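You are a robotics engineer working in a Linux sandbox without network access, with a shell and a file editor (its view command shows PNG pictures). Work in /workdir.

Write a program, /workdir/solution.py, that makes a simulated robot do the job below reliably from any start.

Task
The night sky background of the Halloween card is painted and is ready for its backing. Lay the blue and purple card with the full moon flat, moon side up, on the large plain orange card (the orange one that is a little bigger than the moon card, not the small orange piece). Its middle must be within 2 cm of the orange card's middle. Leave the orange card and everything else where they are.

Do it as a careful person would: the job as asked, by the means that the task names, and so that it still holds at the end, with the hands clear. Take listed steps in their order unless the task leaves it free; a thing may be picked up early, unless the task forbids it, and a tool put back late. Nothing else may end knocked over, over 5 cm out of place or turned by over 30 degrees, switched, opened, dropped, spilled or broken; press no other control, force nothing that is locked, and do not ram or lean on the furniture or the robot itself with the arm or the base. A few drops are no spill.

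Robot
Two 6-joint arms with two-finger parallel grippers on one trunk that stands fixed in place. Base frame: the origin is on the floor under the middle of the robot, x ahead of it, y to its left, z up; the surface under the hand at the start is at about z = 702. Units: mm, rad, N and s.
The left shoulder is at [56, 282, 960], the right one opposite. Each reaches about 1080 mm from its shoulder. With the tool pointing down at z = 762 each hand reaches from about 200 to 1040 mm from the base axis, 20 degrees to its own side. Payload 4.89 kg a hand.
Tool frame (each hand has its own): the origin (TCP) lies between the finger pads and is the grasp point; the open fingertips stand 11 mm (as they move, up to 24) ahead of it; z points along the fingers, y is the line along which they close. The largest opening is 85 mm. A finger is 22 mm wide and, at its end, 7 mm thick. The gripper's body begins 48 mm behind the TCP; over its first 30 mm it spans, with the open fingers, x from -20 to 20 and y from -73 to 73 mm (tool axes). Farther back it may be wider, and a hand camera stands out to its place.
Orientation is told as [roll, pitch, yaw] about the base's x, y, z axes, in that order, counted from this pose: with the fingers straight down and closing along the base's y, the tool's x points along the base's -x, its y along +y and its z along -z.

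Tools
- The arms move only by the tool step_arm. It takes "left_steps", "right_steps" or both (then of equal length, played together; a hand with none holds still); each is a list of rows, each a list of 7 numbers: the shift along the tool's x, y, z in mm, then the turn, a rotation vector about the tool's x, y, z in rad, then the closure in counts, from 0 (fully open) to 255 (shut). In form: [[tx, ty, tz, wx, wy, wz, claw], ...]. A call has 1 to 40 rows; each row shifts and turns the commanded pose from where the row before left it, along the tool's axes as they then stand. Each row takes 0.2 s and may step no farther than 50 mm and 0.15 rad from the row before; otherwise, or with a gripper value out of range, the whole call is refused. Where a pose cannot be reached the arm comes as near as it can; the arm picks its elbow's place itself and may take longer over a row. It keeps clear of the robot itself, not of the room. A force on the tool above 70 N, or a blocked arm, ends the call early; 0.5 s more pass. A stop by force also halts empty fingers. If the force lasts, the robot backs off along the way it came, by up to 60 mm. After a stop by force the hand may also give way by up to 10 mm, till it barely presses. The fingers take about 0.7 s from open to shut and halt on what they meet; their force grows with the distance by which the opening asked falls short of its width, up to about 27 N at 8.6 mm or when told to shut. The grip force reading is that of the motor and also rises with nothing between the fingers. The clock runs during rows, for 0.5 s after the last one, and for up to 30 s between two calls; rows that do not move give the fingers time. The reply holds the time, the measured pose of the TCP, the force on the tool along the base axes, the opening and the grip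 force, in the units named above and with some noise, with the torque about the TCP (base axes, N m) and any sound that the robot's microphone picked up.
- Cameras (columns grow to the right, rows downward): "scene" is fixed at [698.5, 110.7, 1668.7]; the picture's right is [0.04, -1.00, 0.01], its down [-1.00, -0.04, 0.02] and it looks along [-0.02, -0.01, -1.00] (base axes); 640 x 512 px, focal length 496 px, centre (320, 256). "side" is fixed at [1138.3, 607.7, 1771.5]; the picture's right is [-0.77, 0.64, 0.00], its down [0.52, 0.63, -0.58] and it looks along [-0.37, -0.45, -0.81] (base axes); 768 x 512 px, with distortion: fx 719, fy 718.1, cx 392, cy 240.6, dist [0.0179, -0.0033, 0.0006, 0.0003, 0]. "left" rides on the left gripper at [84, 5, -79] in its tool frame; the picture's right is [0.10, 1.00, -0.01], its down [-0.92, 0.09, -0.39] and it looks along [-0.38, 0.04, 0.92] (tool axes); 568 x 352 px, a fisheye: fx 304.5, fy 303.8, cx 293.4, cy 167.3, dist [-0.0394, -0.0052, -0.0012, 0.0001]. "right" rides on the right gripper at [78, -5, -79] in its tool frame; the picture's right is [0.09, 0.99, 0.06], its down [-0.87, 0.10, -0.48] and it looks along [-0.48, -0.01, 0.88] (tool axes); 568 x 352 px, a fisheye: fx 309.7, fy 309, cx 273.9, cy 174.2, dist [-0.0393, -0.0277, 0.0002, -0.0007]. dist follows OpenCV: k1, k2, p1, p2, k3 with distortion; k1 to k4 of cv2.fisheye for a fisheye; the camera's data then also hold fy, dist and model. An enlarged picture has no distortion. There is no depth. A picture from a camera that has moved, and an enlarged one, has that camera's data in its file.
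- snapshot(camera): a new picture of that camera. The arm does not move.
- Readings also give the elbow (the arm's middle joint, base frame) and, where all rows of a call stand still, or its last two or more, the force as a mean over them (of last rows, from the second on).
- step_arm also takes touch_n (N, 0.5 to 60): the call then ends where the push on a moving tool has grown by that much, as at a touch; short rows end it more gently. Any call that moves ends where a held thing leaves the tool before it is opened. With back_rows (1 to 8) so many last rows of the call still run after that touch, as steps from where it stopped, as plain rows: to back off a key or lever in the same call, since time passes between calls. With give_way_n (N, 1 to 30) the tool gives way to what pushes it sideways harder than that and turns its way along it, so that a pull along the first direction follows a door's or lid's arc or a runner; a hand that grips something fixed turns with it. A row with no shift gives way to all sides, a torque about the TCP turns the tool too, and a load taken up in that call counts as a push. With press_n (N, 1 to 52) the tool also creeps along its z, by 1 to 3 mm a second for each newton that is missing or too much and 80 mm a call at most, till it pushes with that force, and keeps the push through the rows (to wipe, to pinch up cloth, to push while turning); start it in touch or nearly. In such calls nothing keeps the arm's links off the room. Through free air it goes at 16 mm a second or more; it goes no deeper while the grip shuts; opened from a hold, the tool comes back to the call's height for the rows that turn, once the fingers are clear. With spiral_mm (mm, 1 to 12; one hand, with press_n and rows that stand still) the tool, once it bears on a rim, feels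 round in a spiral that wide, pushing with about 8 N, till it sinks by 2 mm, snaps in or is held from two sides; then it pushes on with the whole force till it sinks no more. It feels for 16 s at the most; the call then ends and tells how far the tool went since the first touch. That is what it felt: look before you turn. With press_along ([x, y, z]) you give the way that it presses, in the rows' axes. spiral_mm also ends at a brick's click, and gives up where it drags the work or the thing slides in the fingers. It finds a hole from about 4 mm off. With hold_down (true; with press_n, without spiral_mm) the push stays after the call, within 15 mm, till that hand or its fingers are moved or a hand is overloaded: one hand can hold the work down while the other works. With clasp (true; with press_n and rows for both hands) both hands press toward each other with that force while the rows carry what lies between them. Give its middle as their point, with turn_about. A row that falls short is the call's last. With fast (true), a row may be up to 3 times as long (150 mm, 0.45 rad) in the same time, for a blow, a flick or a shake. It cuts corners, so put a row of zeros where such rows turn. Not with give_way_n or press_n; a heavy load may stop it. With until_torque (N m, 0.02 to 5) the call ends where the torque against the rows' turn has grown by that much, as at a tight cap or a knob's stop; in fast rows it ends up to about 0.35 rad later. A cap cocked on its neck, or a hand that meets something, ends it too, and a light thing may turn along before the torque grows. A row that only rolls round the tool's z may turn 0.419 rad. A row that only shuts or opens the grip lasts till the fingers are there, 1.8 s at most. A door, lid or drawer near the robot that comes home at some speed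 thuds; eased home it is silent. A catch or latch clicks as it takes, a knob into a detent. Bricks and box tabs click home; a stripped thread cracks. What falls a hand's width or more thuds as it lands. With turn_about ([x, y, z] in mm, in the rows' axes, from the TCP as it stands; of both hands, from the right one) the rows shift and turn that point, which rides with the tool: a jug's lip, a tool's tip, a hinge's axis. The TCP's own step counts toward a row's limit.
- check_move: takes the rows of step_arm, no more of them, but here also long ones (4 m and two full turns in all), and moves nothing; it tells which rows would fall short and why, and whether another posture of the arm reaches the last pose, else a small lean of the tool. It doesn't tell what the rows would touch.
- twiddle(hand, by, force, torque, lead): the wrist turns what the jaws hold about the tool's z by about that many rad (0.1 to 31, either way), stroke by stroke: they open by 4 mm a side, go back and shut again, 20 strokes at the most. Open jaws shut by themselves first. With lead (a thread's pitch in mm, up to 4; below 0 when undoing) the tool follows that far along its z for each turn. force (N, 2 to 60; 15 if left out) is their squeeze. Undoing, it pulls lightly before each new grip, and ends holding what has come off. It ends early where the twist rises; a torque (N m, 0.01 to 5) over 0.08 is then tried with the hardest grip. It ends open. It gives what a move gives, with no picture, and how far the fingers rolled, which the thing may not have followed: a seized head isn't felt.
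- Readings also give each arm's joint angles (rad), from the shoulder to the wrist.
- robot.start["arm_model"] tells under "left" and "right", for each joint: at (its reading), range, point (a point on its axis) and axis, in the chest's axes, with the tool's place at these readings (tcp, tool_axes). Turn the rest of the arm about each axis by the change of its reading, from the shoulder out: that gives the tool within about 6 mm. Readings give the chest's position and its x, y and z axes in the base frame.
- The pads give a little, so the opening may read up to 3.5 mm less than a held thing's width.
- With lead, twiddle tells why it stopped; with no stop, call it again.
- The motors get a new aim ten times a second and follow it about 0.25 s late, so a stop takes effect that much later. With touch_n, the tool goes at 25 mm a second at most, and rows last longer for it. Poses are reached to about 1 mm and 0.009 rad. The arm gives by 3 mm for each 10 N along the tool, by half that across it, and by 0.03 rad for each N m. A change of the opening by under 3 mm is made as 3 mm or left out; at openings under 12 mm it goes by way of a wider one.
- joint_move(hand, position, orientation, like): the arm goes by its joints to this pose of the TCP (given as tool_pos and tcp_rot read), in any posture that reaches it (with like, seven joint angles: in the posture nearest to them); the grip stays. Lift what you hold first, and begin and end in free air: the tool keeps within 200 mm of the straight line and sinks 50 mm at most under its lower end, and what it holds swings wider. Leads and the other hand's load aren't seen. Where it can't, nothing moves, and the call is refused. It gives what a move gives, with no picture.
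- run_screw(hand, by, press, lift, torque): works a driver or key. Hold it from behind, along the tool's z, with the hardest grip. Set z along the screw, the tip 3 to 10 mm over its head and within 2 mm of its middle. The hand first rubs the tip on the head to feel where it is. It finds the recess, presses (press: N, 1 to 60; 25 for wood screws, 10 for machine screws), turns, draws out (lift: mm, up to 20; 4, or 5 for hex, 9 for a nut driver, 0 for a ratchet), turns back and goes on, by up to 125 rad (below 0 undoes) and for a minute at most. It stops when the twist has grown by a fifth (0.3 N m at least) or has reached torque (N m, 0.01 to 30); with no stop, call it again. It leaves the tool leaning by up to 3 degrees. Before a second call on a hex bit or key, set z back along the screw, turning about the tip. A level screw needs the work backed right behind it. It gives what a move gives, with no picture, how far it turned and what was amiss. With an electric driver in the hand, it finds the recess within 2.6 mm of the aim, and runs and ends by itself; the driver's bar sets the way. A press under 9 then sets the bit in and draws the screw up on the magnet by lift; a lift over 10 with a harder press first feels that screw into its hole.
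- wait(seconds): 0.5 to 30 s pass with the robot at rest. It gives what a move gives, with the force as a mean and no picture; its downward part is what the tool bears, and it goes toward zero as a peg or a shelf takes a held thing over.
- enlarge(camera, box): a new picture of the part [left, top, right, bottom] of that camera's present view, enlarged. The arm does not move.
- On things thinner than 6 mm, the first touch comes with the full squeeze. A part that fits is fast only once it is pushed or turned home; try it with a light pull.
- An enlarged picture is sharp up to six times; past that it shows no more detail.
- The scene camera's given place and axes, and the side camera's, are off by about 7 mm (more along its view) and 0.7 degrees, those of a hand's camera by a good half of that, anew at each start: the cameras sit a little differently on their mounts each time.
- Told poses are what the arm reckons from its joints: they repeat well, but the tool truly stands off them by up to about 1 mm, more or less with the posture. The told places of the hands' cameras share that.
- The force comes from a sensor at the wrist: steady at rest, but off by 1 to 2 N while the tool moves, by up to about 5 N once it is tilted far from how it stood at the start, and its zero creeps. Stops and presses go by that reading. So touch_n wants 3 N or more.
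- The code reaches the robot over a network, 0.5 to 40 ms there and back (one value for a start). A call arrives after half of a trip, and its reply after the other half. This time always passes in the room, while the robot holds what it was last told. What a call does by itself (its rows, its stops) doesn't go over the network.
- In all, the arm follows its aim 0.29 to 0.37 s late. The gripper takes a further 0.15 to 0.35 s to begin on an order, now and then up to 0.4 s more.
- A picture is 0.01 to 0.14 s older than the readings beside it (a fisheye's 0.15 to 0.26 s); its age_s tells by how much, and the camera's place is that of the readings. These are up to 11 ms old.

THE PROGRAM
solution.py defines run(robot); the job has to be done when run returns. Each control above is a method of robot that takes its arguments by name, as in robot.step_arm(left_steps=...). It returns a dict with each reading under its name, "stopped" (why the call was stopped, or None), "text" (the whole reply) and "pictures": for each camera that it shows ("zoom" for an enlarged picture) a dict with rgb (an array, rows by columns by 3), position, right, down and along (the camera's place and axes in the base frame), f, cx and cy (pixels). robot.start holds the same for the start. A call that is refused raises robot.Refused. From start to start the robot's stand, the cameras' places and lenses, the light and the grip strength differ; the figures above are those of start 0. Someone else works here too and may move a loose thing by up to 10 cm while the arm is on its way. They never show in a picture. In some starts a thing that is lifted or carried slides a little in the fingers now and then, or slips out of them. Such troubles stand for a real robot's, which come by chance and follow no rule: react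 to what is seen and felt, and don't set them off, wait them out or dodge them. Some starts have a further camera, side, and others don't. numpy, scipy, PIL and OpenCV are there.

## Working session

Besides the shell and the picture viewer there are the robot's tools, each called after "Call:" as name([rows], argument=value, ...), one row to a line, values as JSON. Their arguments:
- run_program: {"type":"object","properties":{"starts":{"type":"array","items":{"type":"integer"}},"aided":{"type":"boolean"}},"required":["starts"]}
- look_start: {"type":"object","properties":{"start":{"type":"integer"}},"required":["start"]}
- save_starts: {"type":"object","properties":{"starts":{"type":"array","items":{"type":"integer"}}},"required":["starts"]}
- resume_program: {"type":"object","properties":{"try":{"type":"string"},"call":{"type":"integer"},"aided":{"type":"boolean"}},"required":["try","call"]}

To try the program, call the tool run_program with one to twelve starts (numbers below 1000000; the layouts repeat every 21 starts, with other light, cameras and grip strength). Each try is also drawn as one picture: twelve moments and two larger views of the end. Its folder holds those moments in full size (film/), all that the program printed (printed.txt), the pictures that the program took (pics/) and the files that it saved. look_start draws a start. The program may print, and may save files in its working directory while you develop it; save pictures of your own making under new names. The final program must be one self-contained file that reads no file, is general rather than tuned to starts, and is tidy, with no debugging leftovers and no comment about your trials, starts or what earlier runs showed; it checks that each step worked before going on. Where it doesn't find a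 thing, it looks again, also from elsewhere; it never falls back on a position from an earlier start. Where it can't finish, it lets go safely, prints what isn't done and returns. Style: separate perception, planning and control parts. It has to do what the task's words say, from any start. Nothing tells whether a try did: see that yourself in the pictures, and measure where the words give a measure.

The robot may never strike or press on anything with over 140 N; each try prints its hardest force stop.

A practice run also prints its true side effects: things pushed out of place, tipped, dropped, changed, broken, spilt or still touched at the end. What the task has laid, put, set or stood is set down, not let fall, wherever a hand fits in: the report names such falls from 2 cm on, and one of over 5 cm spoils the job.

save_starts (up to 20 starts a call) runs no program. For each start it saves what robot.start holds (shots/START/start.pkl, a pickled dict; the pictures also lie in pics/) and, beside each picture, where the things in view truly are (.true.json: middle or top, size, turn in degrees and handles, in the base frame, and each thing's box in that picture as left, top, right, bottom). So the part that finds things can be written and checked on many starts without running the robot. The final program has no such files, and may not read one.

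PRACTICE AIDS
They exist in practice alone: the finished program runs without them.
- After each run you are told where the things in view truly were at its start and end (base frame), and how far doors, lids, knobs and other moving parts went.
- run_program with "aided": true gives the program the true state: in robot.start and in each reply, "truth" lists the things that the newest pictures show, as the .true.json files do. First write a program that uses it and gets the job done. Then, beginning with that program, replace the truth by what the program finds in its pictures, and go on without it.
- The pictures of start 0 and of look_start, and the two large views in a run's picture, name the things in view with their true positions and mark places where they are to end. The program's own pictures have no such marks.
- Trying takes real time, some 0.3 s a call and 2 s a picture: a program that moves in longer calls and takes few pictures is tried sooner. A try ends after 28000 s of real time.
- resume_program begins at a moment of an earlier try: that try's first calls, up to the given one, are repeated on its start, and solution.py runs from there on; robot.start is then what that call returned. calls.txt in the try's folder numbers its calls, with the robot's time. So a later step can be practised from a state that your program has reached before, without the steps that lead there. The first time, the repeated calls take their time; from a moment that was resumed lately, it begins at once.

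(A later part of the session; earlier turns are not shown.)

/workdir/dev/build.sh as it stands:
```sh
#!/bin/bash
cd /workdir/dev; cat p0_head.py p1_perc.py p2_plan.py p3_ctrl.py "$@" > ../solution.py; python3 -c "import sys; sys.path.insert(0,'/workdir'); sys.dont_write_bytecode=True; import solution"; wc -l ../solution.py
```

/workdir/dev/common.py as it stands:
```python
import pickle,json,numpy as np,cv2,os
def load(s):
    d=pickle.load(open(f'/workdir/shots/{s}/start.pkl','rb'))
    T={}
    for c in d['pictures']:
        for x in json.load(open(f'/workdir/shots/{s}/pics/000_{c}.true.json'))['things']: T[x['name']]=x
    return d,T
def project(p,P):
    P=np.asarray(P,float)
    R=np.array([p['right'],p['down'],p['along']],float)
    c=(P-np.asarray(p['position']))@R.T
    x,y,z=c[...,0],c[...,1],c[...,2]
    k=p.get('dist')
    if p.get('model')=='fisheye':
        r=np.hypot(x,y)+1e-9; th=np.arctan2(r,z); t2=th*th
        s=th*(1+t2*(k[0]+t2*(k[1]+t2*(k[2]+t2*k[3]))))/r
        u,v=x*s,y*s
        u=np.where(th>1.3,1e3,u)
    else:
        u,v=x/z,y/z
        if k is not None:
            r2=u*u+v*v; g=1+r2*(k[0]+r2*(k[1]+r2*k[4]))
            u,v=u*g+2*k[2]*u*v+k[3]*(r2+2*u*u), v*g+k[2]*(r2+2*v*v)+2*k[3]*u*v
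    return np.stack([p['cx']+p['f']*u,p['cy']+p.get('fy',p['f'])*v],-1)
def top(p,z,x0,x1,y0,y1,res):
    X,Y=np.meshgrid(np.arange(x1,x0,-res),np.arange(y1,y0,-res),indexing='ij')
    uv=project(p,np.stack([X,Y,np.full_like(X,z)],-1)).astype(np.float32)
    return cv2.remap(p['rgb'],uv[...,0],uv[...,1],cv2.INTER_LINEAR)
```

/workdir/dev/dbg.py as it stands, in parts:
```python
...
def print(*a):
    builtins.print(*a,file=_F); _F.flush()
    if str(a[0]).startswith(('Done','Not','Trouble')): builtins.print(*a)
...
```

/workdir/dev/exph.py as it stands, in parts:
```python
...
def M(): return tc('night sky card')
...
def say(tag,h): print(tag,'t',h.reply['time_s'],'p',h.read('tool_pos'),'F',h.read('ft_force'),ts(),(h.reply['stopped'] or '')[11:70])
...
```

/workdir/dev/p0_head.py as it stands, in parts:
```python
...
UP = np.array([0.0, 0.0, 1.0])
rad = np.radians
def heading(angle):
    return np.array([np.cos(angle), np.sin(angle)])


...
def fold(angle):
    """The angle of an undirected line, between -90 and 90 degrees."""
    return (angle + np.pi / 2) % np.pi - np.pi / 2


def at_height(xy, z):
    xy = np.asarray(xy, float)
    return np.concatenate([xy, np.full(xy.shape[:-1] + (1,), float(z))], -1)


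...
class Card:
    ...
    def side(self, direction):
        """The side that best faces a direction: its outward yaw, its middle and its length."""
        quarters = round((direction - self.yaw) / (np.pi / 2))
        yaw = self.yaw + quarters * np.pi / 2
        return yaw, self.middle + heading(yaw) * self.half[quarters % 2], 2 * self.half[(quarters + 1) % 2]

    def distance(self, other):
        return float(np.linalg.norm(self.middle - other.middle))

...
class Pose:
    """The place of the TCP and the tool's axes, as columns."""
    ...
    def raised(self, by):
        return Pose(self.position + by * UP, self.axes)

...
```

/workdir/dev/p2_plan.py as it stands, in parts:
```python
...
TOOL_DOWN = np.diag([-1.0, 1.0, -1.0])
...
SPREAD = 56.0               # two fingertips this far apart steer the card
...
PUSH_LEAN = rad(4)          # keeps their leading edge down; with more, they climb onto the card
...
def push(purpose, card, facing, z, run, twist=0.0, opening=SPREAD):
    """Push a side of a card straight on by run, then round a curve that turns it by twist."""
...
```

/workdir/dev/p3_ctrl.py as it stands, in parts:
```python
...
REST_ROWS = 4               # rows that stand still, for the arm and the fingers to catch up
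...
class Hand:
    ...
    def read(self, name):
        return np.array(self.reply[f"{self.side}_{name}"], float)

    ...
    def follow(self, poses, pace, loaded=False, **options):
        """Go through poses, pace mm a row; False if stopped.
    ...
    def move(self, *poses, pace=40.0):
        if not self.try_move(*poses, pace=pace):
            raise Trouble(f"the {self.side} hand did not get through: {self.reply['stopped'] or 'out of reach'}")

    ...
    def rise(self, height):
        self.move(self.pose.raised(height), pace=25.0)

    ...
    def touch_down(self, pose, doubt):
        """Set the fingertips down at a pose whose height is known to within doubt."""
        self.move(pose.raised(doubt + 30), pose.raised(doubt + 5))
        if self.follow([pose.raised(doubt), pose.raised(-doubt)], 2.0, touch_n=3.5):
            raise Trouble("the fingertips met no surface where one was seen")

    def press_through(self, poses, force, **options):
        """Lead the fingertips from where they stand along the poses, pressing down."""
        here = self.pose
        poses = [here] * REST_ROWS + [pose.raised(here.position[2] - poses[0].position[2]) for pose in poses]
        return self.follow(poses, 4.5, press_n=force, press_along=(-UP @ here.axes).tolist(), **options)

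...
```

```bash
cd /workdir/dev; for s in 1 26; do echo == $s; sed -e 's/ O\[.*gh\[[^]]*\]//' -e 's/ q4 [0-9.]* RF[-0-9.]*//' ../runs/017_start$s/log.txt | awk '/Step: straighten/{f=1} /Step: lay/{f=0} f' | grep -v snapshot | cut -c1-150; done;  echo; sed -e 's/ O\[.*gh\[[^]]*\]//' -e 's/ q4 [0-9.]* RF[-0-9.]*//' ../runs/017_start39/log.txt | awk '/Step: drag/{f=1} /Step: straig/{f=0} f' | grep 'press\|touch' | cut -c1-150
```

```text
== 1
Step: straighten the card
   55 94.0s l  p[801.9, -89.6, 827.3] F[-0.1, 0.3, 0.8] o56.3  M[778, -26, 793] y39 t0 [793, 793] 
   56 96.8s l {'touch': 3.5} p[802.5, -89.8, 814.0] F[0.6, 0.3, 1.5] o56.3  M[778, -26, 793] y39 t0 [793, 793] (left hand): the force on the tool chan
   58 105.5s l {'press': 6.0} p[718.5, 19.8, 814.0] F[1.1, -3.1, 6.2] o56.3  M[776, -23, 793] y39 t0 [793, 793] 
   59 106.6s l {'press': 6.0} p[716.2, 28.2, 813.8] F[0.8, -3.2, 5.4] o56.3  M[776, -23, 793] y39 t0 [793, 793] 
   60 107.7s l  p[715.7, 28.8, 840.8] F[0.2, 0.9, -0.3] o56.3  M[776, -23, 793] y39 t0 [793, 793] 
   61 111.6s l  p[727.9, 85.7, 964.6] F[0.4, -0.1, 0.5] o85.1  M[776, -23, 793] y39 t0 [793, 793] O[686, -251] y-9 
   63 113.7s l  p[754.5, -22.2, 964.1] F[0.4, 0.5, 0.8] o85.1  M[776, -23, 793] y39 t0 [793, 793] 
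  LOOK M [775.5 -23.1] y39.0 err[-0.5 -0.1] -0 O [0.7 0.9] 1 mat -162.5 -0.3 gap 3 dev [  28.1 -108.4] 47
Step: straighten the card
   65 116.2s l  p[799.7, -88.3, 828.6] F[0.6, 0.4, 1.0] o56.3  M[776, -23, 793] y39 t0 [793, 793] 
   66 118.7s l {'touch': 3.5} p[799.5, -88.5, 814.0] F[0.5, 0.1, 1.6] o56.3  M[776, -23, 793] y39 t0 [793, 793] (left hand): the force on the tool cha
   68 127.5s l {'press': 6.0} p[716.7, 21.1, 814.2] F[0.4, -3.7, 6.8] o56.3  M[754, 48, 793] y8 t0 [793, 793] 
   69 128.6s l {'press': 6.0} p[714.1, 29.4, 814.1] F[0.5, -2.8, 4.7] o56.3  M[754, 48, 793] y8 t0 [793, 793] 
   70 129.7s l  p[713.9, 30.2, 841.7] F[0.5, -0.1, 0.6] o56.3  M[754, 48, 793] y8 t0 [793, 793] 
   71 133.6s l  p[725.9, 86.2, 964.5] F[0.2, 0.0, 0.5] o85.1  M[754, 48, 793] y8 t0 [793, 793] O[686, -251] y-9 
  LOOK M [754.1  49.4] y7.9 err[0.1 1.4] -0 O [0.7 0.9] 1 mat -162.6 -0.4 gap 36 dev [  8.5 -37.2] 16
Step: straighten the card
   73 136.9s l  p[742.3, -17.7, 828.0] F[0.1, -0.1, 0.7] o56.3  M[754, 48, 793] y8 t0 [793, 793] 
   74 139.5s l {'touch': 3.5} p[741.3, -18.3, 814.1] F[0.8, 0.2, 1.7] o56.3  M[754, 48, 793] y8 t0 [793, 793] (left hand): the force on the tool chang
   76 144.1s l {'press': 6.0} p[723.5, 32.7, 814.1] F[0.6, -1.1, 6.1] o56.3  M[760, 88, 793] y-9 t0 [793, 793] 
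   77 145.2s l  p[723.4, 32.8, 841.0] F[0.4, -0.2, -0.3] o56.3  M[760, 89, 793] y-9 t0 [793, 793] 
   78 149.1s l  p[735.1, 89.4, 965.3] F[0.4, -0.2, 0.1] o85.1  M[760, 89, 793] y-9 t0 [793, 793] O[686, -251] y-9 
  LOOK M [760.1  88.9] y-8.5 err[ 0.1 -0.1] 1 O [0.7 0.9] 1 mat -162.8 -0.4 gap 30 dev [ 5.8 -0.9] 0
Step: push the card over the table's edge
   80 151.0s l  p[838.7, 69.7, 827.4] F[0.6, 0.2, 1.1] o56.3  M[760, 89, 793] y-9 t0 [793, 793] 
   81 153.6s l {'touch': 3.5} p[838.6, 70.1, 814.1] F[0.4, 0.3, 1.7] o56.3  M[760, 89, 793] y-9 t0 [793, 793] (left hand): the force on the tool chang
   83 161.3s l {'press': 6.0} p[713.0, 88.4, 814.0] F[2.9, -0.1, 5.4] o56.3  M[651, 109, 793] y-11 t0 [793, 793] O[686, -251] y-9 
   84 162.4s l  p[711.1, 88.6, 841.4] F[0.8, 0.4, 0.0] o56.3  M[650, 109, 793] y-11 t0 [793, 793] O[686, -251] y-9 
   85 164.5s l  p[617.6, 108.0, 963.9] F[1.2, 0.3, 0.1] o85.1  M[650, 109, 793] y-11 t0 [793, 793] O[686, -251] y-9 
  LOOK M [650.  109.1] y-10.9 err[-0.   0.1] 0 O [0.7 0.9] 1 mat -162.8 -0.4 gap 139 dev [12.7  1.9] -2
Step: push the card over the table's edge
   87 166.4s l  p[728.9, 94.1, 827.9] F[0.3, 0.7, 0.5] o56.3  M[650, 109, 793] y-11 t0 [793, 793] O[686, -251] y-9 
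   88 169.0s l {'touch': 3.5} p[728.8, 93.5, 813.9] F[0.9, 0.5, 1.6] o56.3  M[650, 109, 793] y-11 t0 [793, 793] O[686, -251] y-9 (left hand): the forc
   90 171.9s l {'press': 6.0} p[710.4, 96.9, 813.9] F[1.7, 0.1, 5.9] o56.3  M[636, 112, 793] y-11 t0 [793, 793] O[686, -251] y-9 
   91 173.0s l  p[710.1, 98.1, 841.3] F[0.5, 0.5, 0.1] o56.3  M[636, 112, 793] y-11 t0 [793, 793] O[686, -251] y-9 
   92 175.1s l  p[615.9, 110.7, 964.2] F[0.6, 0.4, 0.0] o85.1  M[636, 112, 793] y-11 t0 [793, 793] O[686, -251] y-9 
  LOOK M [635.5 112.2] y-11.3 err[-0.5  0.2] -0 O [0.7 0.9] 1 mat -162.8 -0.4 gap 153 dev [-0.4  0.4] -0
== 26
Step: straighten the card
   48 82.1s l  p[756.0, -22.8, 808.0] F[-0.1, 0.5, 0.2] o56.4  M[732, 42, 773] y38 t0 [773, 773] 
   49 84.7s l {'touch': 3.5} p[756.1, -24.0, 793.9] F[0.2, 0.2, 1.3] o56.4  M[732, 42, 773] y38 t0 [773, 773] (left hand): the force on the tool chang
   51 93.5s l {'press': 6.0} p[672.3, 83.4, 793.7] F[1.6, -4.0, 5.6] o56.4  M[726, 50, 773] y38 t0 [773, 773] 
   52 94.7s l {'press': 6.0} p[668.5, 95.1, 793.6] F[1.0, -4.2, 6.1] o56.4  M[726, 50, 773] y38 t0 [773, 773] 
   53 95.8s l  p[668.2, 96.4, 820.9] F[-0.4, 0.2, -0.6] o56.4  M[726, 50, 773] y38 t0 [773, 773] 
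   54 99.7s l  p[679.2, 152.6, 944.3] F[0.0, 0.2, -0.2] o85.2  M[726, 50, 773] y38 t0 [773, 773] O[657, -150] y-8 
   56 101.7s l  p[704.9, 50.6, 944.0] F[0.1, 0.3, 0.3] o85.2  M[726, 50, 773] y38 t0 [773, 773] 
  LOOK M [726.   49.5] y38.2 err[ 0.  -0.5] 0 O [ 0.3 -0.5] 0 mat -111.4 4.2 gap 7 dev [  27.3 -103.6] 46
Step: straighten the card
   58 104.2s l  p[750.1, -15.7, 808.8] F[0.2, -0.5, 0.1] o56.4  M[726, 50, 773] y38 t0 [773, 773] 
   59 106.8s l {'touch': 3.5} p[749.4, -15.6, 794.1] F[0.0, -0.1, 1.3] o56.4  M[726, 50, 773] y38 t0 [773, 773] (left hand): the force on the tool cha
   61 115.5s l {'press': 6.0} p[669.8, 89.4, 793.8] F[0.6, -4.3, 6.5] o56.4  M[711, 148, 773] y-1 t0 [773, 773] 
   62 116.6s l {'press': 6.0} p[667.2, 97.2, 793.8] F[0.6, -4.7, 7.5] o56.4  M[711, 153, 773] y-2 t0 [773, 773] 
   63 117.7s l  p[666.6, 98.4, 821.1] F[0.2, 0.4, 0.0] o56.4  M[710, 154, 773] y-2 t0 [773, 773] 
   64 121.5s l  p[677.3, 155.5, 944.7] F[0.3, -0.1, 0.0] o85.2  M[710, 154, 773] y-2 t0 [773, 773] O[657, -150] y-8 
  LOOK M [710.3 153.1] y-2.2 err[ 0.3 -0.9] -0 O [ 0.3 -0.5] 0 mat -111.4 4.3 gap 26 dev [13.2 -2.8] 6
Step: turn the card away from the mat
   66 125.0s l  p[730.7, 86.7, 808.1] F[-0.2, -0.2, 0.1] o56.4  M[710, 154, 773] y-2 t0 [773, 773] 
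   67 127.6s l {'touch': 3.5} p[729.3, 87.2, 793.7] F[-0.4, -0.3, 1.1] o56.4  M[710, 154, 773] y-2 t0 [773, 773] (left hand): the force on the tool ch
   69 135.7s l {'press': 6.0} p[735.4, 215.0, 793.6] F[0.6, -1.6, 4.3] o56.4  M[669, 239, 773] y38 t0 [773, 773] O[657, -150] y-8 
   70 136.8s l  p[734.5, 215.6, 821.2] F[0.0, 0.3, -0.6] o56.4  M[668, 240, 773] y38 t0 [773, 773] O[657, -150] y-8 
   71 139.5s l  p[659.0, 247.4, 944.2] F[0.2, -0.4, -0.1] o85.2  M[668, 240, 773] y38 t0 [773, 773] O[657, -150] y-8 
  LOOK M [668.9 238.9] y38.2 err[ 0.9 -1.1] 0 O [ 0.3 -0.5] 0 mat -111.3 4.1 gap 50 dev [-9.6 -9. ] -1
Step: straighten the card
   73 142.0s l  p[692.0, 174.0, 808.5] F[0.0, -0.3, -0.1] o56.4  M[668, 240, 773] y38 t0 [773, 773] O[657, -150] y-8 
   74 144.6s l {'touch': 3.5} p[692.4, 174.0, 793.7] F[0.6, 0.2, 1.6] o56.4  M[668, 240, 773] y38 t0 [773, 773] O[657, -150] y-8 (left hand): the forc
   76 153.3s l {'press': 6.0} p[612.6, 279.7, 793.5] F[0.6, -2.8, 6.5] o56.4  M[654, 338, 773] y-5 t0 [773, 773] O[657, -150] y-8 
   77 154.4s l {'press': 6.0} p[610.4, 286.4, 793.4] F[0.8, -4.1, 6.9] o56.4  M[654, 342, 773] y-6 t0 [773, 773] O[657, -150] y-8 
   78 155.5s l  p[609.7, 288.2, 821.1] F[0.0, -0.1, -0.7] o56.4  M[654, 342, 773] y-6 t0 [773, 773] O[657, -150] y-8 
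   79 159.4s l  p[620.0, 345.3, 943.7] F[0.3, -0.4, -0.7] o85.2  M[654, 342, 773] y-6 t0 [773, 773] O[657, -150] y-8 
  LOOK M [654.8 341.8] y-6.2 err[ 0.8 -0.2] -0 O [ 0.3 -0.5] 0 mat -111.3 4.1 gap 66 dev [14.8 -3.5] 2
Step: push the card over the table's edge
   81 162.1s l  p[733.9, 326.4, 807.5] F[0.2, 0.2, 0.5] o56.4  M[654, 342, 773] y-6 t0 [773, 773] O[657, -150] y-8 
   82 164.7s l {'touch': 3.5} p[733.9, 326.4, 793.7] F[-0.2, -0.4, 0.3] o56.4  M[654, 342, 773] y-6 t0 [773, 773] O[657, -150] y-8 (left hand): the fo
   84 170.8s l {'press': 6.0} p[641.2, 334.3, 793.6] F[1.9, -0.3, 5.7] o56.4  M[568, 354, 773] y-8 t0 [773, 773] O[657, -150] y-8 
   85 171.9s l  p[640.2, 334.2, 820.4] F[0.2, 0.0, -0.8] o56.4  M[567, 354, 773] y-8 t0 [773, 773] O[657, -150] y-8 
   86 174.0s l  p[546.1, 351.2, 944.9] F[0.5, 0.1, 0.1] o85.2  M[567, 354, 773] y-8 t0 [773, 773] O[657, -150] y-8 
  LOOK M [567.6 353.2] y-7.8 err[ 0.6 -0.8] 0 O [ 0.3 -0.5] 0 mat -111.3 4.1 gap 151 dev [1.4 1.6] 0

   31 46.9s l {'touch': 3.5} p[940.6, 164.4, 804.6] F[-0.7, -0.9, 2.3] o56.2  M[1001, 89, 782] y23 t0 [781, 782] (left hand): the force on the tool ch
   39 55.9s l {'touch': 3.5} p[1002.8, 88.1, 805.1] F[-0.2, -0.8, 2.3] o56.2  M[1001, 89, 782] y23 t0 [781, 782] (left hand): the force on the tool ch
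   41 64.6s l {'press': 5.0} p[852.2, 85.7, 804.7] F[1.9, -0.4, 6.8] o56.2  M[863, 88, 782] y29 t0 [781, 782] 
   42 65.8s l {'press': 5.0} p[839.1, 85.5, 804.6] F[1.9, -0.2, 4.8] o56.2  M[851, 88, 782] y29 t0 [781, 782] 
   47 73.4s l {'touch': 3.5} p[872.4, 90.1, 804.9] F[-0.6, -0.2, 2.2] o56.2  M[851, 88, 782] y29 t0 [781, 782] (left hand): the force on the tool chan
   49 82.1s l {'press': 5.0} p[724.3, 75.8, 801.0] F[1.3, -0.4, 5.7] o56.2  M[752, 77, 780] y31 t3 [775, 784] 
   50 83.1s l {'press': 5.0} p[716.0, 75.2, 800.7] F[1.0, -0.4, 3.9] o56.2  M[747, 77, 779] y31 t3 [775, 783] 
   55 90.8s l {'touch': 3.5} p[767.2, 79.0, 803.5] F[-0.4, -0.7, 0.9] o56.2  M[747, 77, 779] y31 t3 [775, 783] (left hand): the force on the tool chan
   57 95.1s l {'press': 5.0} p[716.4, 73.2, 801.5] F[2.1, -0.4, 4.3] o56.2  M[717, 74, 779] y32 t2 [775, 782] 
```

```bash
cd /workdir/dev; cat exph.py x5.py; sed -n 52,57p ../runs/017_start1/calls.txt | cut -c1-120; sed -n 45,49p ../runs/017_start26/calls.txt | cut -c1-120; python3 - <<'E'
from common import *
for s in (1,26,0,19): 
    T=load(s)[1]; print(T['night sky card'])
E
```

```text
# EXPERIMENT HARNESS
ARM={'left': {'at': [0.04468, 0.03456, 0.0, 1.60588, 1.63974, 1.57062, 0.04416], 'range': [[-2.96706, 2.96706], [-1.65806, 1.95477], [0.0, 0.0], [0.03491, 2.86234], [-1.15192, 4.76475], [-2.96706, 2.96706], [-3.05433, 3.05433]], 'point': [[60.0, 420.0, 0.0], [53.8, 282.1, 0.0], [53.8, 282.1, 0.0], [74.4, 412.3, 424.7], [465.0, 394.9, 397.4], [459.3, 268.0, 397.4], [559.2, 263.5, 297.4]], 'axis': [[0.0, 0.0, -1.0], [0.0447, 0.999, 0.0], [0.0, 0.0, 0.0], [0.0447, 0.999, 0.0], [-0.0447, -0.999, 0.0], [0.999, -0.0447, -0.0008], [0.0008, 0.0001, 1.0]], 'slides': [False, False, False, False, False, False, False], 'tcp': [559.1, 263.5,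 155.3], 'tool_axes': [[-1.0, 0.0006, 0.0008], [0.0006, 1.0, -0.0001], [-0.0008, -0.0001, -1.0]]}, 'right': {'at': [0.17174, 0.01571, 0.0, 1.73416, 1.74934, 1.56975, 0.17244], 'range': [[-2.96706, 2.96706], [-1.65806, 1.95477], [0.0, 0.0], [0.03491, 2.86234], [-1.15192, 4.76475], [-2.96706, 2.96706], [-3.05433, 3.05433]], 'point': [[60.0, -420.0, 0.0], [36.4, -284.0, 0.0], [36.4, -284.0, 0.0], [65.4, -412.0, 424.9], [445.5, -346.1, 355.1], [423.8, -220.9, 355.1], [522.2, -203.8, 255.1]], 'axis': [[0.0, 0.0, 1.0], [-0.1708, 0.9853, 0.0], [0.0, 0.0, 0.0], [-0.1708, 0.9853, 0.0], [0.1708, -0.9853, 0.0], [-0.9853, -0.1708, 0.0006], [-0.0007, 0.0009, -1.0]], 'slides': [False, False, False, False, False, False, False], 'tcp': [522.1, -203.6, 113.0], 'tool_axes': [[-1.0, 0.0008, 0.0007], [0.0008, 1.0, 0.0009], [-0.0007, 0.0009, -1.0]]}}
np.set_printoptions(precision=1,suppress=True,linewidth=200)
TT={}
def upd(r):
    t=r.get('truth') or []
    if isinstance(t,dict): t=t['things']
    for x in t: TT[x['name']]=x
def tc(name):
    x=TT[name]; return Card(np.array(x['centre'][:2]),fold(rad(x['yaw']+90)),x['size'][1],x['size'][0],x['foot_top_z'][0])
def M(): return tc('night sky card')
def O(): return tc('orange backing card')
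def ts():
    out=''
    for x in TT.values():
        if x['name']=='night sky card': out+=f" M{x['centre']} y{(x['yaw']+180)%180-90:.0f} t{x['tilt']} {x['foot_top_z']}"
        if x['name']=='orange backing card': out+=f" O{x['centre'][:2]} y{(x['yaw']+180)%180-90:.0f}"
        if x['name']=='purple ink pad': out+=f" ink{x['centre'][:2]}"
    return out.replace('.0','')
class Rb:
    def __init__(s,r):
        s._r=r; s.start=dict(r.start); s.start.setdefault('arm_model',ARM); s.start.setdefault('chest position',[0,0,960.2]); s.Refused=r.Refused; upd(r.start)
    def __getattr__(s,name):
        f=getattr(s._r,name)
        def g(**k):
            r=f(**k); upd(r); return r
        return g
def say(tag,h): print(tag,'t',h.reply['time_s'],'p',h.read('tool_pos'),'F',h.read('ft_force'),ts(),(h.reply['stopped'] or '')[11:70])
def run(robot):
    rb=Rb(robot); L,R=Hand(rb,'left'),Hand(rb,'right'); L.opening=float(L.read('opening')); rb.snapshot(camera='scene')
    experiment(rb,L,R)
def experiment(rb,L,R):
    z=825.6; k=0
    for lean,pace,force in ((8,3,6),(4,6,6),(4,3,6),(8,6,3),(8,6,12),(4,6,3),(2,6,6),(4,6,12),(4,3,3),(8,3,3)):
        m=M(); facing=0.0 if m.middle[0]>575 else np.pi
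        yaw,rear,_=m.side(facing); dist=min(70,m.middle[0]-545 if facing==0 else 612-m.middle[0])
        L.opening=SPREAD
        ps=[stance(p,z,fold(yaw),SPREAD,rad(lean)*np.cos(facing)) for p in (rear+4*heading(yaw),rear-dist*heading(yaw))]
        L.touch_down(ps[0],6); p0=L.pose.position
        down = (-UP @ L.pose.axes).tolist()
        ps=[p.raised(p0[2]-p.position[2]) for p in ps]
        L.play(L.rows([L.pose]*4+ps,pace),press_n=force,press_along=down)
        print(f'lean {lean} pace {pace} F {force} dir {facing:.0f} moved {M().distance(m):.0f} of {dist:.0f}',L.read('ft_force'))
        L.rise(30)
52 87.0 s step_arm
53 87.9 s step_arm
54 91.7 s step_arm
55 94.0 s step_arm
56 96.8 s step_arm
57 96.8 s snapshot
45 75.1 s step_arm
46 76.0 s step_arm
47 78.9 s step_arm
48 82.1 s step_arm
49 84.7 s step_arm
{'name': 'night sky card', 'centre': [1008.0, -5.0, 799.0], 'size': [102.0, 132.0, 0.0], 'yaw': -35.0, 'tilt': 0, 'foot_top_z': [799.0, 800.0], 'box': [156, 367, 282, 478]}
{'name': 'night sky card', 'centre': [956.0, 101.0, 779.0], 'size': [101.0, 131.0, 0.0], 'yaw': -53.0, 'tilt': 0, 'foot_top_z': [779.0, 779.0], 'box': [456, 350, 566, 455]}
{'name': 'night sky card', 'centre': [956.0, 228.0, 708.0], 'size': [101.0, 131.0, 0.0], 'yaw': 150.0, 'tilt': 0, 'foot_top_z': [707.0, 708.0], 'box': [295, 384, 371, 477]}
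{'name': 'night sky card', 'centre': [1035.0, 103.0, 795.0], 'size': [111.0, 144.0, 0.0], 'yaw': -48.0, 'tilt': 0, 'foot_top_z': [795.0, 795.0], 'box': [115, 371, 272, 501]}
```

```bash
cd /workdir/dev; cat > x6.py <<'E'
def experiment(rb,L,R):
    global PUSH_LEAN
    rb.snapshot(camera='left')
    m=M(); z=m.z; base=m.side(rad(-50))[0]; start=m.middle
    combos=[(4,6),(4,13),(2,6),(2,13),(1,9),(4,3)]
    out={c:[] for c in combos}
    for k in range(30):
        lean,force=combos[k%6]; PUSH_LEAN=rad(lean)
        m=M(); gone=(start-m.middle)@heading(base)
        if k==0 or gone<45: facing=base
        elif gone>150: facing=base+np.pi
        st=push('',m,facing,z,45.0)
        L.opening=SPREAD
        L.touch_down(st.poses[0],6)
        L.press_through(st.poses,force)
        L.rise(30)
        out[lean,force].append(f"{M().distance(m):.0f}{'L' if facing==base else 'r'}{np.degrees(fold(M().yaw-m.yaw)):+.0f}")
    for c in out: print(c,*out[c])
E
./build.sh exph.py x6.py
```

```text
1338 ../solution.py
```

Call:
resume_program(try="017_start1", call=54, aided=true)

```text
start 1: the program crashed; ended at 340 s after 116 calls; force stops 0; side effects: none; picture: runs/018_start1/film.png
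truly, at the start (base frame, mm): night sky card middle [1008.0, -5.0, 799.0], turned -35.0 degrees; orange backing card middle [686.0, -251.0, 793.0], turned -99.0 degrees; black cardstock strip middle [872.0, -499.0, 793.0], its own corners [[859.0, -447.0, 793.0], [864.0, -553.0, 793.0], [886.0, -552.0, 793.0], [876.0, -446.0, 793.0]], 100% lying open; purple ink pad lid middle [952.0, -352.0, 813.0], turned -64.0 degrees; white card blank middle [903.0, 250.0, 793.0], turned -84.0 degrees; purple ink pad middle [952.0, -352.0, 806.0], turned -64.0 degrees; black cardstock sheet middle [906.0, -498.0, 793.0], its own corners [[876.0, -446.0, 793.0], [886.0, -552.0, 793.0], [932.0, -549.0, 793.0], [927.0, -444.0, 793.0]], 100% lying open
truly, at the end (base frame, mm): night sky card middle [688.0, 96.0, 793.0], turned -56.0 degrees; orange backing card middle [686.0, -251.0, 793.0], turned -99.0 degrees; circle punch lever middle [885.0, -691.0, 850.0], turned to -0.0 degrees (shut 0.0, open 7.0); white card blank middle [903.0, 250.0, 793.0], turned -84.0 degrees; punch ram middle [868.0, -685.0, 828.0], slid to -0.0 (shut 0.0, open 9.0); circle punch middle [886.0, -691.0, 826.0], turned -110.0 degrees; black cardstock strip middle [872.0, -499.0, 793.0], its own corners [[859.0, -447.0, 793.0], [864.0, -553.0, 793.0], [886.0, -552.0, 793.0], [876.0, -446.0, 793.0]], 100% lying open; black card blank middle [974.0, 256.0, 793.0], turned -122.0 degrees; silver card strip middle [890.0, -781.0, 793.0], turned -94.0 degrees; black cardstock sheet middle [906.0, -498.0, 793.0], its own corners [[876.0, -446.0, 793.0], [886.0, -552.0, 793.0], [932.0, -549.0, 793.0], [927.0, -444.0, 793.0]], 100% lying open; glue tape runner middle [999.0, -513.0, 802.0], turned 80.0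 degrees; orange card blank middle [1050.0, 250.0, 793.0], turned -92.0 degrees; glass craft board middle [1029.0, -120.0, 796.0], turned -90.0 degrees; purple ink pad lid middle [952.0, -352.0, 813.0], turned -64.0 degrees; purple ink pad middle [952.0, -352.0, 806.0], turned -64.0 degrees; powdered greeting tag middle [1071.0, -623.0, 793.0], turned -84.0 degrees
truly, parts that move: circle punch lever turns from 0 (shut) to 7 (open) degrees: -0 at the start, -0 to -0 on the way, -0 at the end; punch ram slides from 0 (shut) to 9 (open) mm: -0 at the start, -0 to -0 on the way, -0 at the end
Traceback (most recent call last):
  File "solution.py", line 1320, in run
    experiment(rb,L,R)
    ~~~~~~~~~~^^^^^^^^
  File "solution.py", line 1334, in experiment
    L.touch_down(st.poses[0],6)
    ~~~~~~~~~~~~^^^^^^^^^^^^^^^
  File "solution.py", line 937, in touch_down
    self.move(pose.raised(doubt + 30), pose.raised(doubt + 5))
    ~~~~~~~~~^^^^^^^^^^^^^^^^^^^^^^^^^^^^^^^^^^^^^^^^^^^^^^^^^
  File "solution.py", line 918, in move
    raise Trouble(f"the {self.side} hand did not get through: {self.reply['stopped'] or 'out of reach'}")
<run_path>.Trouble: the left hand did not get through: out of reach
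```

```bash
cd /workdir/dev; python3 - <<'E'
s=open('x6.py').read()
s=s.replace("        L.opening=SPREAD\n","        L.opening=SPREAD\n        if k and facing!=last: L.move(Pose(at_height(m.middle,z+80),TOOL_DOWN))\n        last=facing\n")
s=s.replace("def experiment(rb,L,R):\n    global PUSH_LEAN","def experiment(rb,L,R):\n    out={}\n    try: ex(rb,L,R,out)\n    except Trouble as t: print(t,L.reply['text'][:600])\n    for c in out: print(c,*out[c])\ndef ex(rb,L,R,out):\n    global PUSH_LEAN")
s=s.replace("    out={c:[] for c in combos}","    out.update({c:[] for c in combos})")
s=s[:s.rindex("    for c in out: print")]
open('x6.py','w').write(s)
E
./build.sh exph.py x6.py
```

```text
1344 ../solution.py
```

Call:
resume_program(try="017_start1", call=54, aided=true)

```text
start 1: the program ran to its end; ended at 383 s after 137 calls; force stops 1, the hardest at 82 N; side effects: none; picture: runs/019_start1/film.png
truly, at the start (base frame, mm): night sky card middle [1008.0, -5.0, 799.0], turned -35.0 degrees; orange backing card middle [686.0, -251.0, 793.0], turned -99.0 degrees; black cardstock strip middle [872.0, -499.0, 793.0], its own corners [[859.0, -447.0, 793.0], [864.0, -553.0, 793.0], [886.0, -552.0, 793.0], [876.0, -446.0, 793.0]], 100% lying open; purple ink pad lid middle [952.0, -352.0, 813.0], turned -64.0 degrees; white card blank middle [903.0, 250.0, 793.0], turned -84.0 degrees; purple ink pad middle [952.0, -352.0, 806.0], turned -64.0 degrees; black cardstock sheet middle [906.0, -498.0, 793.0], its own corners [[876.0, -446.0, 793.0], [886.0, -552.0, 793.0], [932.0, -549.0, 793.0], [927.0, -444.0, 793.0]], 100% lying open
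truly, at the end (base frame, mm): night sky card middle [719.0, 47.0, 793.0], turned -47.0 degrees; orange backing card middle [686.0, -251.0, 793.0], turned -99.0 degrees; circle punch lever middle [885.0, -691.0, 850.0], turned to -0.0 degrees (shut 0.0, open 7.0); punch ram middle [868.0, -685.0, 828.0], slid to -0.0 (shut 0.0, open 9.0); white card blank middle [903.0, 250.0, 793.0], turned -84.0 degrees; circle punch middle [886.0, -691.0, 826.0], turned -110.0 degrees; black cardstock strip middle [872.0, -499.0, 793.0], its own corners [[859.0, -447.0, 793.0], [864.0, -553.0, 793.0], [886.0, -552.0, 793.0], [876.0, -446.0, 793.0]], 100% lying open; black card blank middle [974.0, 256.0, 793.0], turned -122.0 degrees; silver card strip middle [890.0, -781.0, 793.0], turned -94.0 degrees; black cardstock sheet middle [906.0, -498.0, 793.0], its own corners [[876.0, -446.0, 793.0], [886.0, -552.0, 793.0], [932.0, -549.0, 793.0], [927.0, -444.0, 793.0]], 100% lying open; glass craft board middle [1029.0, -120.0, 796.0], turned -90.0 degrees; glue tape runner middle [999.0, -513.0, 802.0], turned 80.0 degrees; orange card blank middle [1050.0, 250.0, 793.0], turned -92.0 degrees; purple ink pad lid middle [952.0, -352.0, 813.0], turned -64.0 degrees; fine paint brush middle [1047.0, -177.0, 802.0], turned 32.0 degrees; purple ink pad middle [952.0, -352.0, 806.0], turned -64.0 degrees
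truly, parts that move: circle punch lever turns from 0 (shut) to 7 (open) degrees: -0 at the start, -0 to -0 on the way, -0 at the end; punch ram slides from 0 (shut) to 9 (open) mm: -0 at the start, -0 to -0 on the way, -0 at the end
(4, 6) 9L+0 46r+0 45r+0 20L+3 45L+0
(4, 13) 45L+0 45r+0 46r+0 45r+0 44L+0
(2, 6) 45L+0 45L+0 14L+0 45r+0 45L+0
(2, 13) 35L+0 45L+0 44L+0 47r+0 14r-3
(1, 9) 18L+0 45L+0 7L+0 25L+0 45r+0
(4, 3) 28r+4 46r+0 42L+0 4L+0 29r+0
```

```bash
cd /workdir/runs/019_start1; ls . pics | head -20; awk 'NR>54{printf "%s:%.1f ", $1, $2-p} {p=$2}' calls.txt; echo; grep -iv "step_arm$\|snapshot$" calls.txt | head
```

```text
.:
calls.txt
film
film.png
pics
printed.txt
solution.py

pics:
070_scene.json
070_scene.png
071_left.json
071_left.png
55:0.0 56:0.1 57:2.3 58:2.3 59:4.3 60:1.1 61:1.3 62:2.1 63:4.9 64:1.0 65:0.9 66:1.1 67:2.3 68:4.3 69:1.1 70:1.1 71:2.1 72:4.3 73:1.1 74:0.9 75:1.1 76:2.3 77:4.3 78:1.1 79:2.1 80:2.2 81:2.4 82:4.3 83:1.1 84:1.1 85:2.1 86:4.3 87:1.1 88:1.1 89:2.3 90:4.3 91:1.1 92:0.9 93:1.9 94:2.1 95:2.2 96:4.3 97:1.1 98:1.1 99:2.2 100:4.4 101:1.0 102:0.9 103:1.1 104:2.2 105:4.3 106:1.1 107:1.9 108:2.1 109:2.2 110:4.3 111:1.1 112:1.1 113:2.2 114:4.3 115:1.1 116:1.1 117:2.3 118:4.3 119:1.1 120:1.9 121:2.1 122:2.3 123:4.3 124:1.1 125:1.1 126:2.3 127:4.3 128:1.1 129:0.9 130:1.1 131:2.0 132:4.3 133:1.1 134:1.3 135:2.1 136:4.3 137:1.1 138:1.1 139:2.1 140:4.4 141:1.0 142:1.9 143:2.1 144:2.4 145:4.3 146:1.1 147:0.9 148:1.1 149:2.2 150:4.3 151:1.0 152:1.1 153:2.2 154:4.3 155:1.1 156:0.9 157:1.9 158:2.0 159:2.3 160:4.3 161:1.1 162:1.1 163:2.3 164:4.3 165:1.1 166:1.3 167:2.3 168:4.3 169:1.1 170:1.1 171:2.2 172:4.3 173:1.1 174:0.9 175:1.1 176:2.1 177:4.3 178:1.1 179:1.9 180:2.1 181:2.3 182:3.6 183:1.1 184:1.1 185:2.2 186:4.3 187:1.1 188:1.1 189:2.2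 190:4.3 191:1.1 
```

View /workdir/runs/019_start1/film.png

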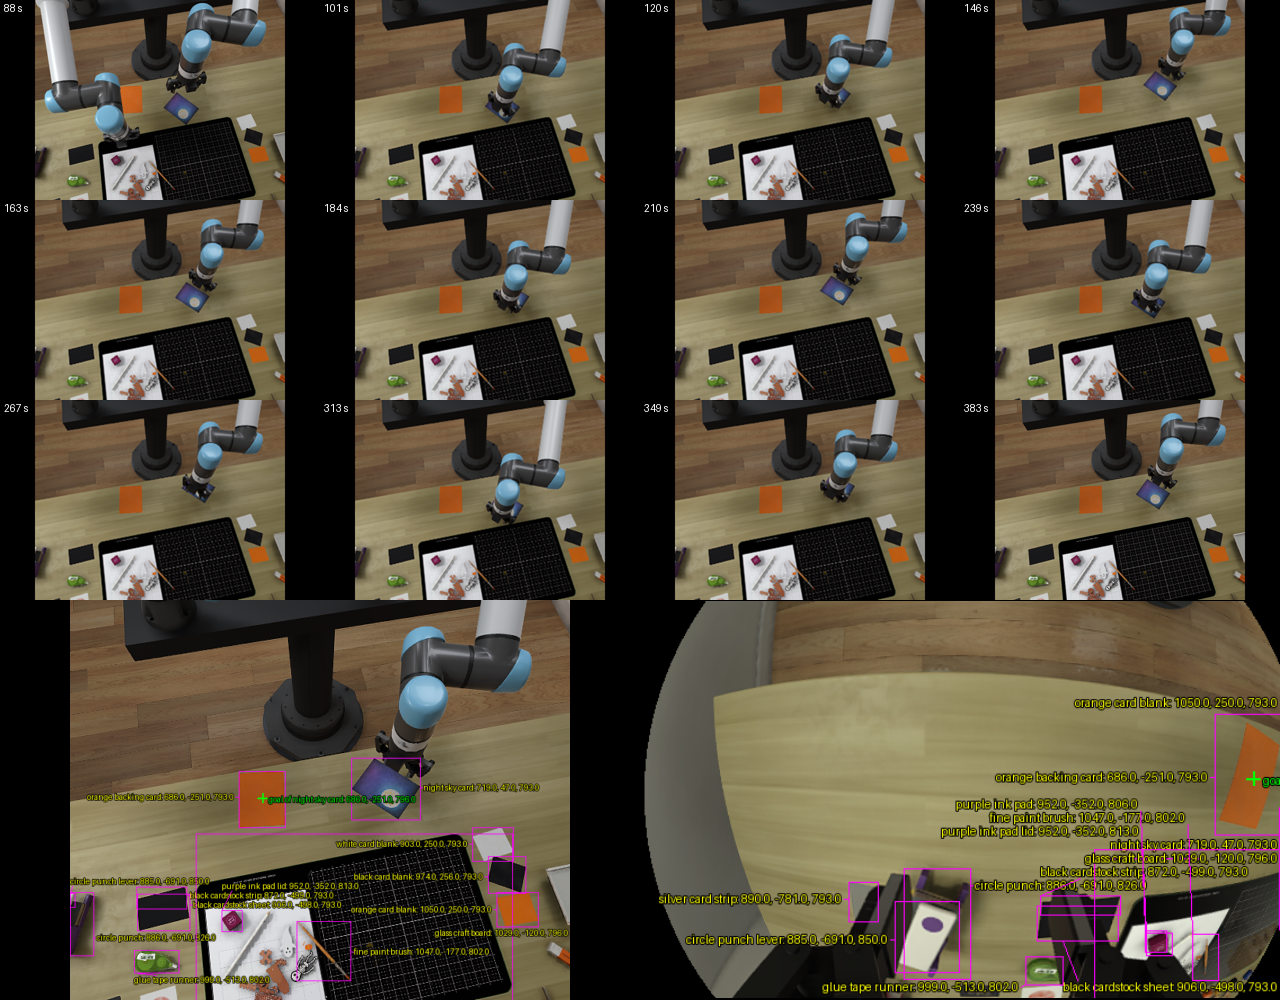

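```bash
cd /workdir/dev; cat > x6.py <<'E'
def experiment(rb,L,R):
    out={}
    try: ex(rb,L,R,out)
    except Trouble as t: print(t,L.reply['text'][:600])
    for c in out: print(c,*out[c])
def ex(rb,L,R,out):
    global PUSH_LEAN
    rb.snapshot(camera='left')
    m=M(); z=m.z; base=m.side(rad(-50))[0]; start=m.middle
    combos=[(4,13,4.5),(4,20,4.5),(4,6,2.5),(4,13,2.5),(6,13,4.5),(4,10,7),(3,16,3.2)]
    out.update({c:[] for c in combos}); facing=last=base
    for k in range(42):
        lean,force,pace=c=combos[k%7]; PUSH_LEAN=rad(lean)
        m=M(); gone=(start-m.middle)@heading(base)
        if gone>85: facing=base+np.pi
        elif gone<45: facing=base
        st=push('',m,facing,z,45.0 if facing==base else 88.0)
        L.opening=SPREAD
        if facing!=last: L.move(Pose(at_height(m.middle,z+80),TOOL_DOWN))
        last=facing
        L.touch_down(st.poses[0],6)
        here=L.pose; poses=[here]*REST_ROWS+[p.raised(here.position[2]-st.poses[0].position[2]) for p in st.poses]
        ok=L.follow(poses,pace,press_n=force,press_along=(-UP@here.axes).tolist())
        if not ok: say('stop',L)
        L.rise(30)
        out[c].append(f"{M().distance(m):.0f}{'L' if facing==base else 'r'}{np.degrees(fold(M().yaw-m.yaw)):+.0f}")
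E
./build.sh exph.py x6.py
```

```text
1346 ../solution.py
```

Call:
resume_program(try="017_start1", call=54, aided=true)

```text
start 1: the program ran to its end; ended at 266 s after 74 calls; force stops 0; side effects: none; picture: runs/020_start1/film.png
truly, at the start (base frame, mm): night sky card middle [1008.0, -5.0, 799.0], turned -35.0 degrees; orange backing card middle [686.0, -251.0, 793.0], turned -99.0 degrees; black cardstock strip middle [872.0, -499.0, 793.0], its own corners [[859.0, -447.0, 793.0], [864.0, -553.0, 793.0], [886.0, -552.0, 793.0], [876.0, -446.0, 793.0]], 100% lying open; purple ink pad lid middle [952.0, -352.0, 813.0], turned -64.0 degrees; white card blank middle [903.0, 250.0, 793.0], turned -84.0 degrees; purple ink pad middle [952.0, -352.0, 806.0], turned -64.0 degrees; black cardstock sheet middle [906.0, -498.0, 793.0], its own corners [[876.0, -446.0, 793.0], [886.0, -552.0, 793.0], [932.0, -549.0, 793.0], [927.0, -444.0, 793.0]], 100% lying open
truly, at the end (base frame, mm): night sky card middle [803.0, -59.0, 793.0], turned -51.0 degrees; orange backing card middle [686.0, -251.0, 793.0], turned -99.0 degrees; glass craft board middle [1029.0, -120.0, 796.0], turned -90.0 degrees; fine paint brush middle [1047.0, -177.0, 802.0], turned 32.0 degrees; paper pumpkin middle [1036.0, -205.0, 800.0], turned -90.0 degrees; paper ghost middle [1015.0, -247.0, 799.0], turned -90.0 degrees; circle punch lever middle [885.0, -691.0, 850.0], turned to -0.0 degrees (shut 0.0, open 7.0); punch ram middle [868.0, -685.0, 828.0], slid to -0.0 (shut 0.0, open 9.0); paper skeleton middle [1069.0, -220.0, 800.0], turned -90.0 degrees; bat die middle [1052.0, -267.0, 800.0], turned -90.0 degrees; purple ink pad lid middle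 [952.0, -352.0, 813.0], turned -64.0 degrees; purple ink pad middle [952.0, -352.0, 806.0], turned -64.0 degrees; crossbones die middle [1037.0, -295.0, 800.0], turned -90.0 degrees; white pencil middle [1004.0, -327.0, 803.0], turned 135.0 degrees; tombstone die middle [1072.0, -282.0, 801.0], turned -90.0 degrees; circle punch middle [886.0, -691.0, 826.0], turned -110.0 degrees
truly, parts that move: circle punch lever turns from 0 (shut) to 7 (open) degrees: -0 at the start, -0 to -0 on the way, -0 at the end; punch ram slides from 0 (shut) to 9 (open) mm: -0 at the start, -0 to -0 on the way, -0 at the end
the left hand did not get through: out of reach time_s: 265.7
left_tool_pos: [832.4, -96.8, 847.0]
left_tcp_rot: [-0.002, -0.052, -0.698]
left_ft_force: [0.4, 0.6, 0.3]
left_wrist_torque: [-0.09, 0.07, 0.0]
left_opening: 55.7
left_gripper_force: 0.1
left_joint angles: [0.442, 1.384, 0.0, 0.072, 1.506, 1.555, -0.258]
left_elbow: [435.0, 235.0, 1039.0]
left hand out of reach, approached as far as the arm can: row 1 (row 1: joint 3 at its end (1 is at the shoulder); short by 10.0 mm and 0.07 rad)
right_tool_pos: [686.9, -628.9, 1024.9]
right_tcp_rot: [-0.005, -0.003, 0.0]
right_ft_force: [-0.2, 0.6, 0.0]
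right_wrist_torque: [-0.1, 0.0, 0.01]
r
(4, 13, 4.5) 46L-1 43L+0
(4, 20, 4.5) 46L+0 46L+0
(4, 6, 2.5) 87r+0 87r+0
(4, 13, 2.5) 45L+0 45L+0
(6, 13, 4.5) 31L+1 39r+0
(4, 10, 7) 43L+0 88r+0
(3, 16, 3.2) 85r+0
```

```bash
cd /workdir/dev; python3 - <<'E'
s=open('x6.py').read()
s=s.replace("[(4,13,4.5),(4,20,4.5),(4,6,2.5),(4,13,2.5),(6,13,4.5),(4,10,7),(3,16,3.2)]","[(4,12,3),(4,6,4.5),(3,12,3),(4,6,2.5),(4,12,4.5)]").replace("range(42)","range(45)").replace("k%7","k%5")
s=s.replace("gone>85","gone>75").replace("45.0 if facing==base else 88.0","45.0 if facing==base else round(gone-3)")
s=s.replace("""f"{M().distance(m):.0f}{'L'""","""f"{st.outcome.distance(M()):.0f}{'L'""")
open('x6.py','w').write(s)
E
./build.sh exph.py x6.py
```

```text
1346 ../solution.py
```

Call:
resume_program(try="017_start26", call=47, aided=true)

```text
start 26: the program ran to its end; ended at 686 s after 231 calls; force stops 0; side effects: none; picture: runs/021_start26/film.png
truly, at the start (base frame, mm): night sky card middle [956.0, 101.0, 779.0], turned -53.0 degrees; orange backing card middle [657.0, -150.0, 773.0], turned -98.0 degrees; black cardstock strip middle [860.0, -393.0, 773.0], its own corners [[843.0, -342.0, 773.0], [856.0, -446.0, 773.0], [878.0, -443.0, 773.0], [860.0, -340.0, 773.0]], 100% lying open; black cardstock sheet middle [894.0, -388.0, 773.0], its own corners [[860.0, -340.0, 773.0], [878.0, -443.0, 773.0], [923.0, -438.0, 773.0], [910.0, -333.0, 773.0]], 100% lying open; purple ink pad lid middle [928.0, -240.0, 793.0], turned -60.0 degrees; purple ink pad middle [928.0, -240.0, 786.0], turned -60.0 degrees; white card blank middle [836.0, 358.0, 773.0], turned -33.0 degrees; white pencil middle [977.0, -212.0, 782.0], turned 140.0 degrees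; punch ram middle [970.0, -530.0, 806.0], slid to -0.0 (shut 0.0, open 9.0); circle punch lever middle [983.0, -541.0, 828.0], turned to -0.0 degrees (shut 0.0, open 7.0); glue tape runner middle [1018.0, -433.0, 781.0], turned 77.0 degrees; crossbones die middle [1007.0, -177.0, 779.0], turned -86.0 degrees; black card blank middle [905.0, 363.0, 773.0], turned -106.0 degrees; paper ghost middle [982.0, -132.0, 779.0], turned -86.0 degrees; yellow card strip middle [896.0, -615.0, 773.0], turned -83.0 degrees; bat die middle [1020.0, -149.0, 779.0], turned -86.0 degrees
truly, at the end (base frame, mm): night sky card middle [697.0, 89.0, 773.0], turned -58.0 degrees; orange backing card middle [657.0, -150.0, 773.0], turned -98.0 degrees; glass craft board middle [986.0, -4.0, 776.0], turned -86.0 degrees; fine paint brush middle [1008.0, -60.0, 782.0], turned 37.0 degrees; paper pumpkin middle [1000.0, -88.0, 779.0], turned -86.0 degrees; paper ghost middle [982.0, -132.0, 779.0], turned -86.0 degrees; black cardstock strip middle [860.0, -393.0, 773.0], its own corners [[843.0, -342.0, 773.0], [856.0, -446.0, 773.0], [878.0, -443.0, 773.0], [860.0, -340.0, 773.0]], 100% lying open; paper skeleton middle [1034.0, -101.0, 779.0], turned -86.0 degrees; purple ink pad lid middle [928.0, -240.0, 793.0], turned -60.0 degrees; white card blank middle [836.0, 358.0, 773.0], turned -33.0 degrees; yellow card strip middle [896.0, -615.0, 773.0], turned -83.0 degrees; purple ink pad middle [928.0, -240.0, 786.0], turned -60.0 degrees; bat die middle [1021.0, -149.0, 779.0], turned -86.0 degrees; crossbones die middle [1008.0, -177.0, 779.0], turned -86.0 degrees; white pencil middle [978.0, -211.0, 782.0], turned 140.0 degrees; black cardstock sheet middle [894.0, -388.0, 773.0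], its own corners [[860.0, -340.0, 773.0], [878.0, -443.0, 773.0], [923.0, -438.0, 773.0], [910.0, -333.0, 773.0]], 100% lying open
truly, parts that move: punch ram slides from 0 (shut) to 9 (open) mm: -0 at the start, -0 to -0 on the way, -0 at the end; circle punch lever turns from 0 (shut) to 7 (open) degrees: -0 at the start, -0 to -0 on the way, -0 at the end
(4, 12, 3) 1L+0 2r+0 1L+0 1L+0 1L+0 2r+0 1L+0 1L+0 1r+0
(4, 6, 4.5) 1L+0 1L+0 0r+0 44L-1 51r+0 2L+0 1r+0 1L+0 1L+0
(3, 12, 3) 2r+0 2L+0 1L+0 2L-1 1r+0 2L+0 1L+0 1r+0 1L+0
(4, 6, 2.5) 1L+0 1r+0 1L+0 1r+0 2L+0 2r+0 1L+0 1L+0 10r-4
(4, 12, 4.5) 1L+0 1L+0 1r+0 1L+0 1L+0 1L+0 0r+0 1L+0 1L+0
```

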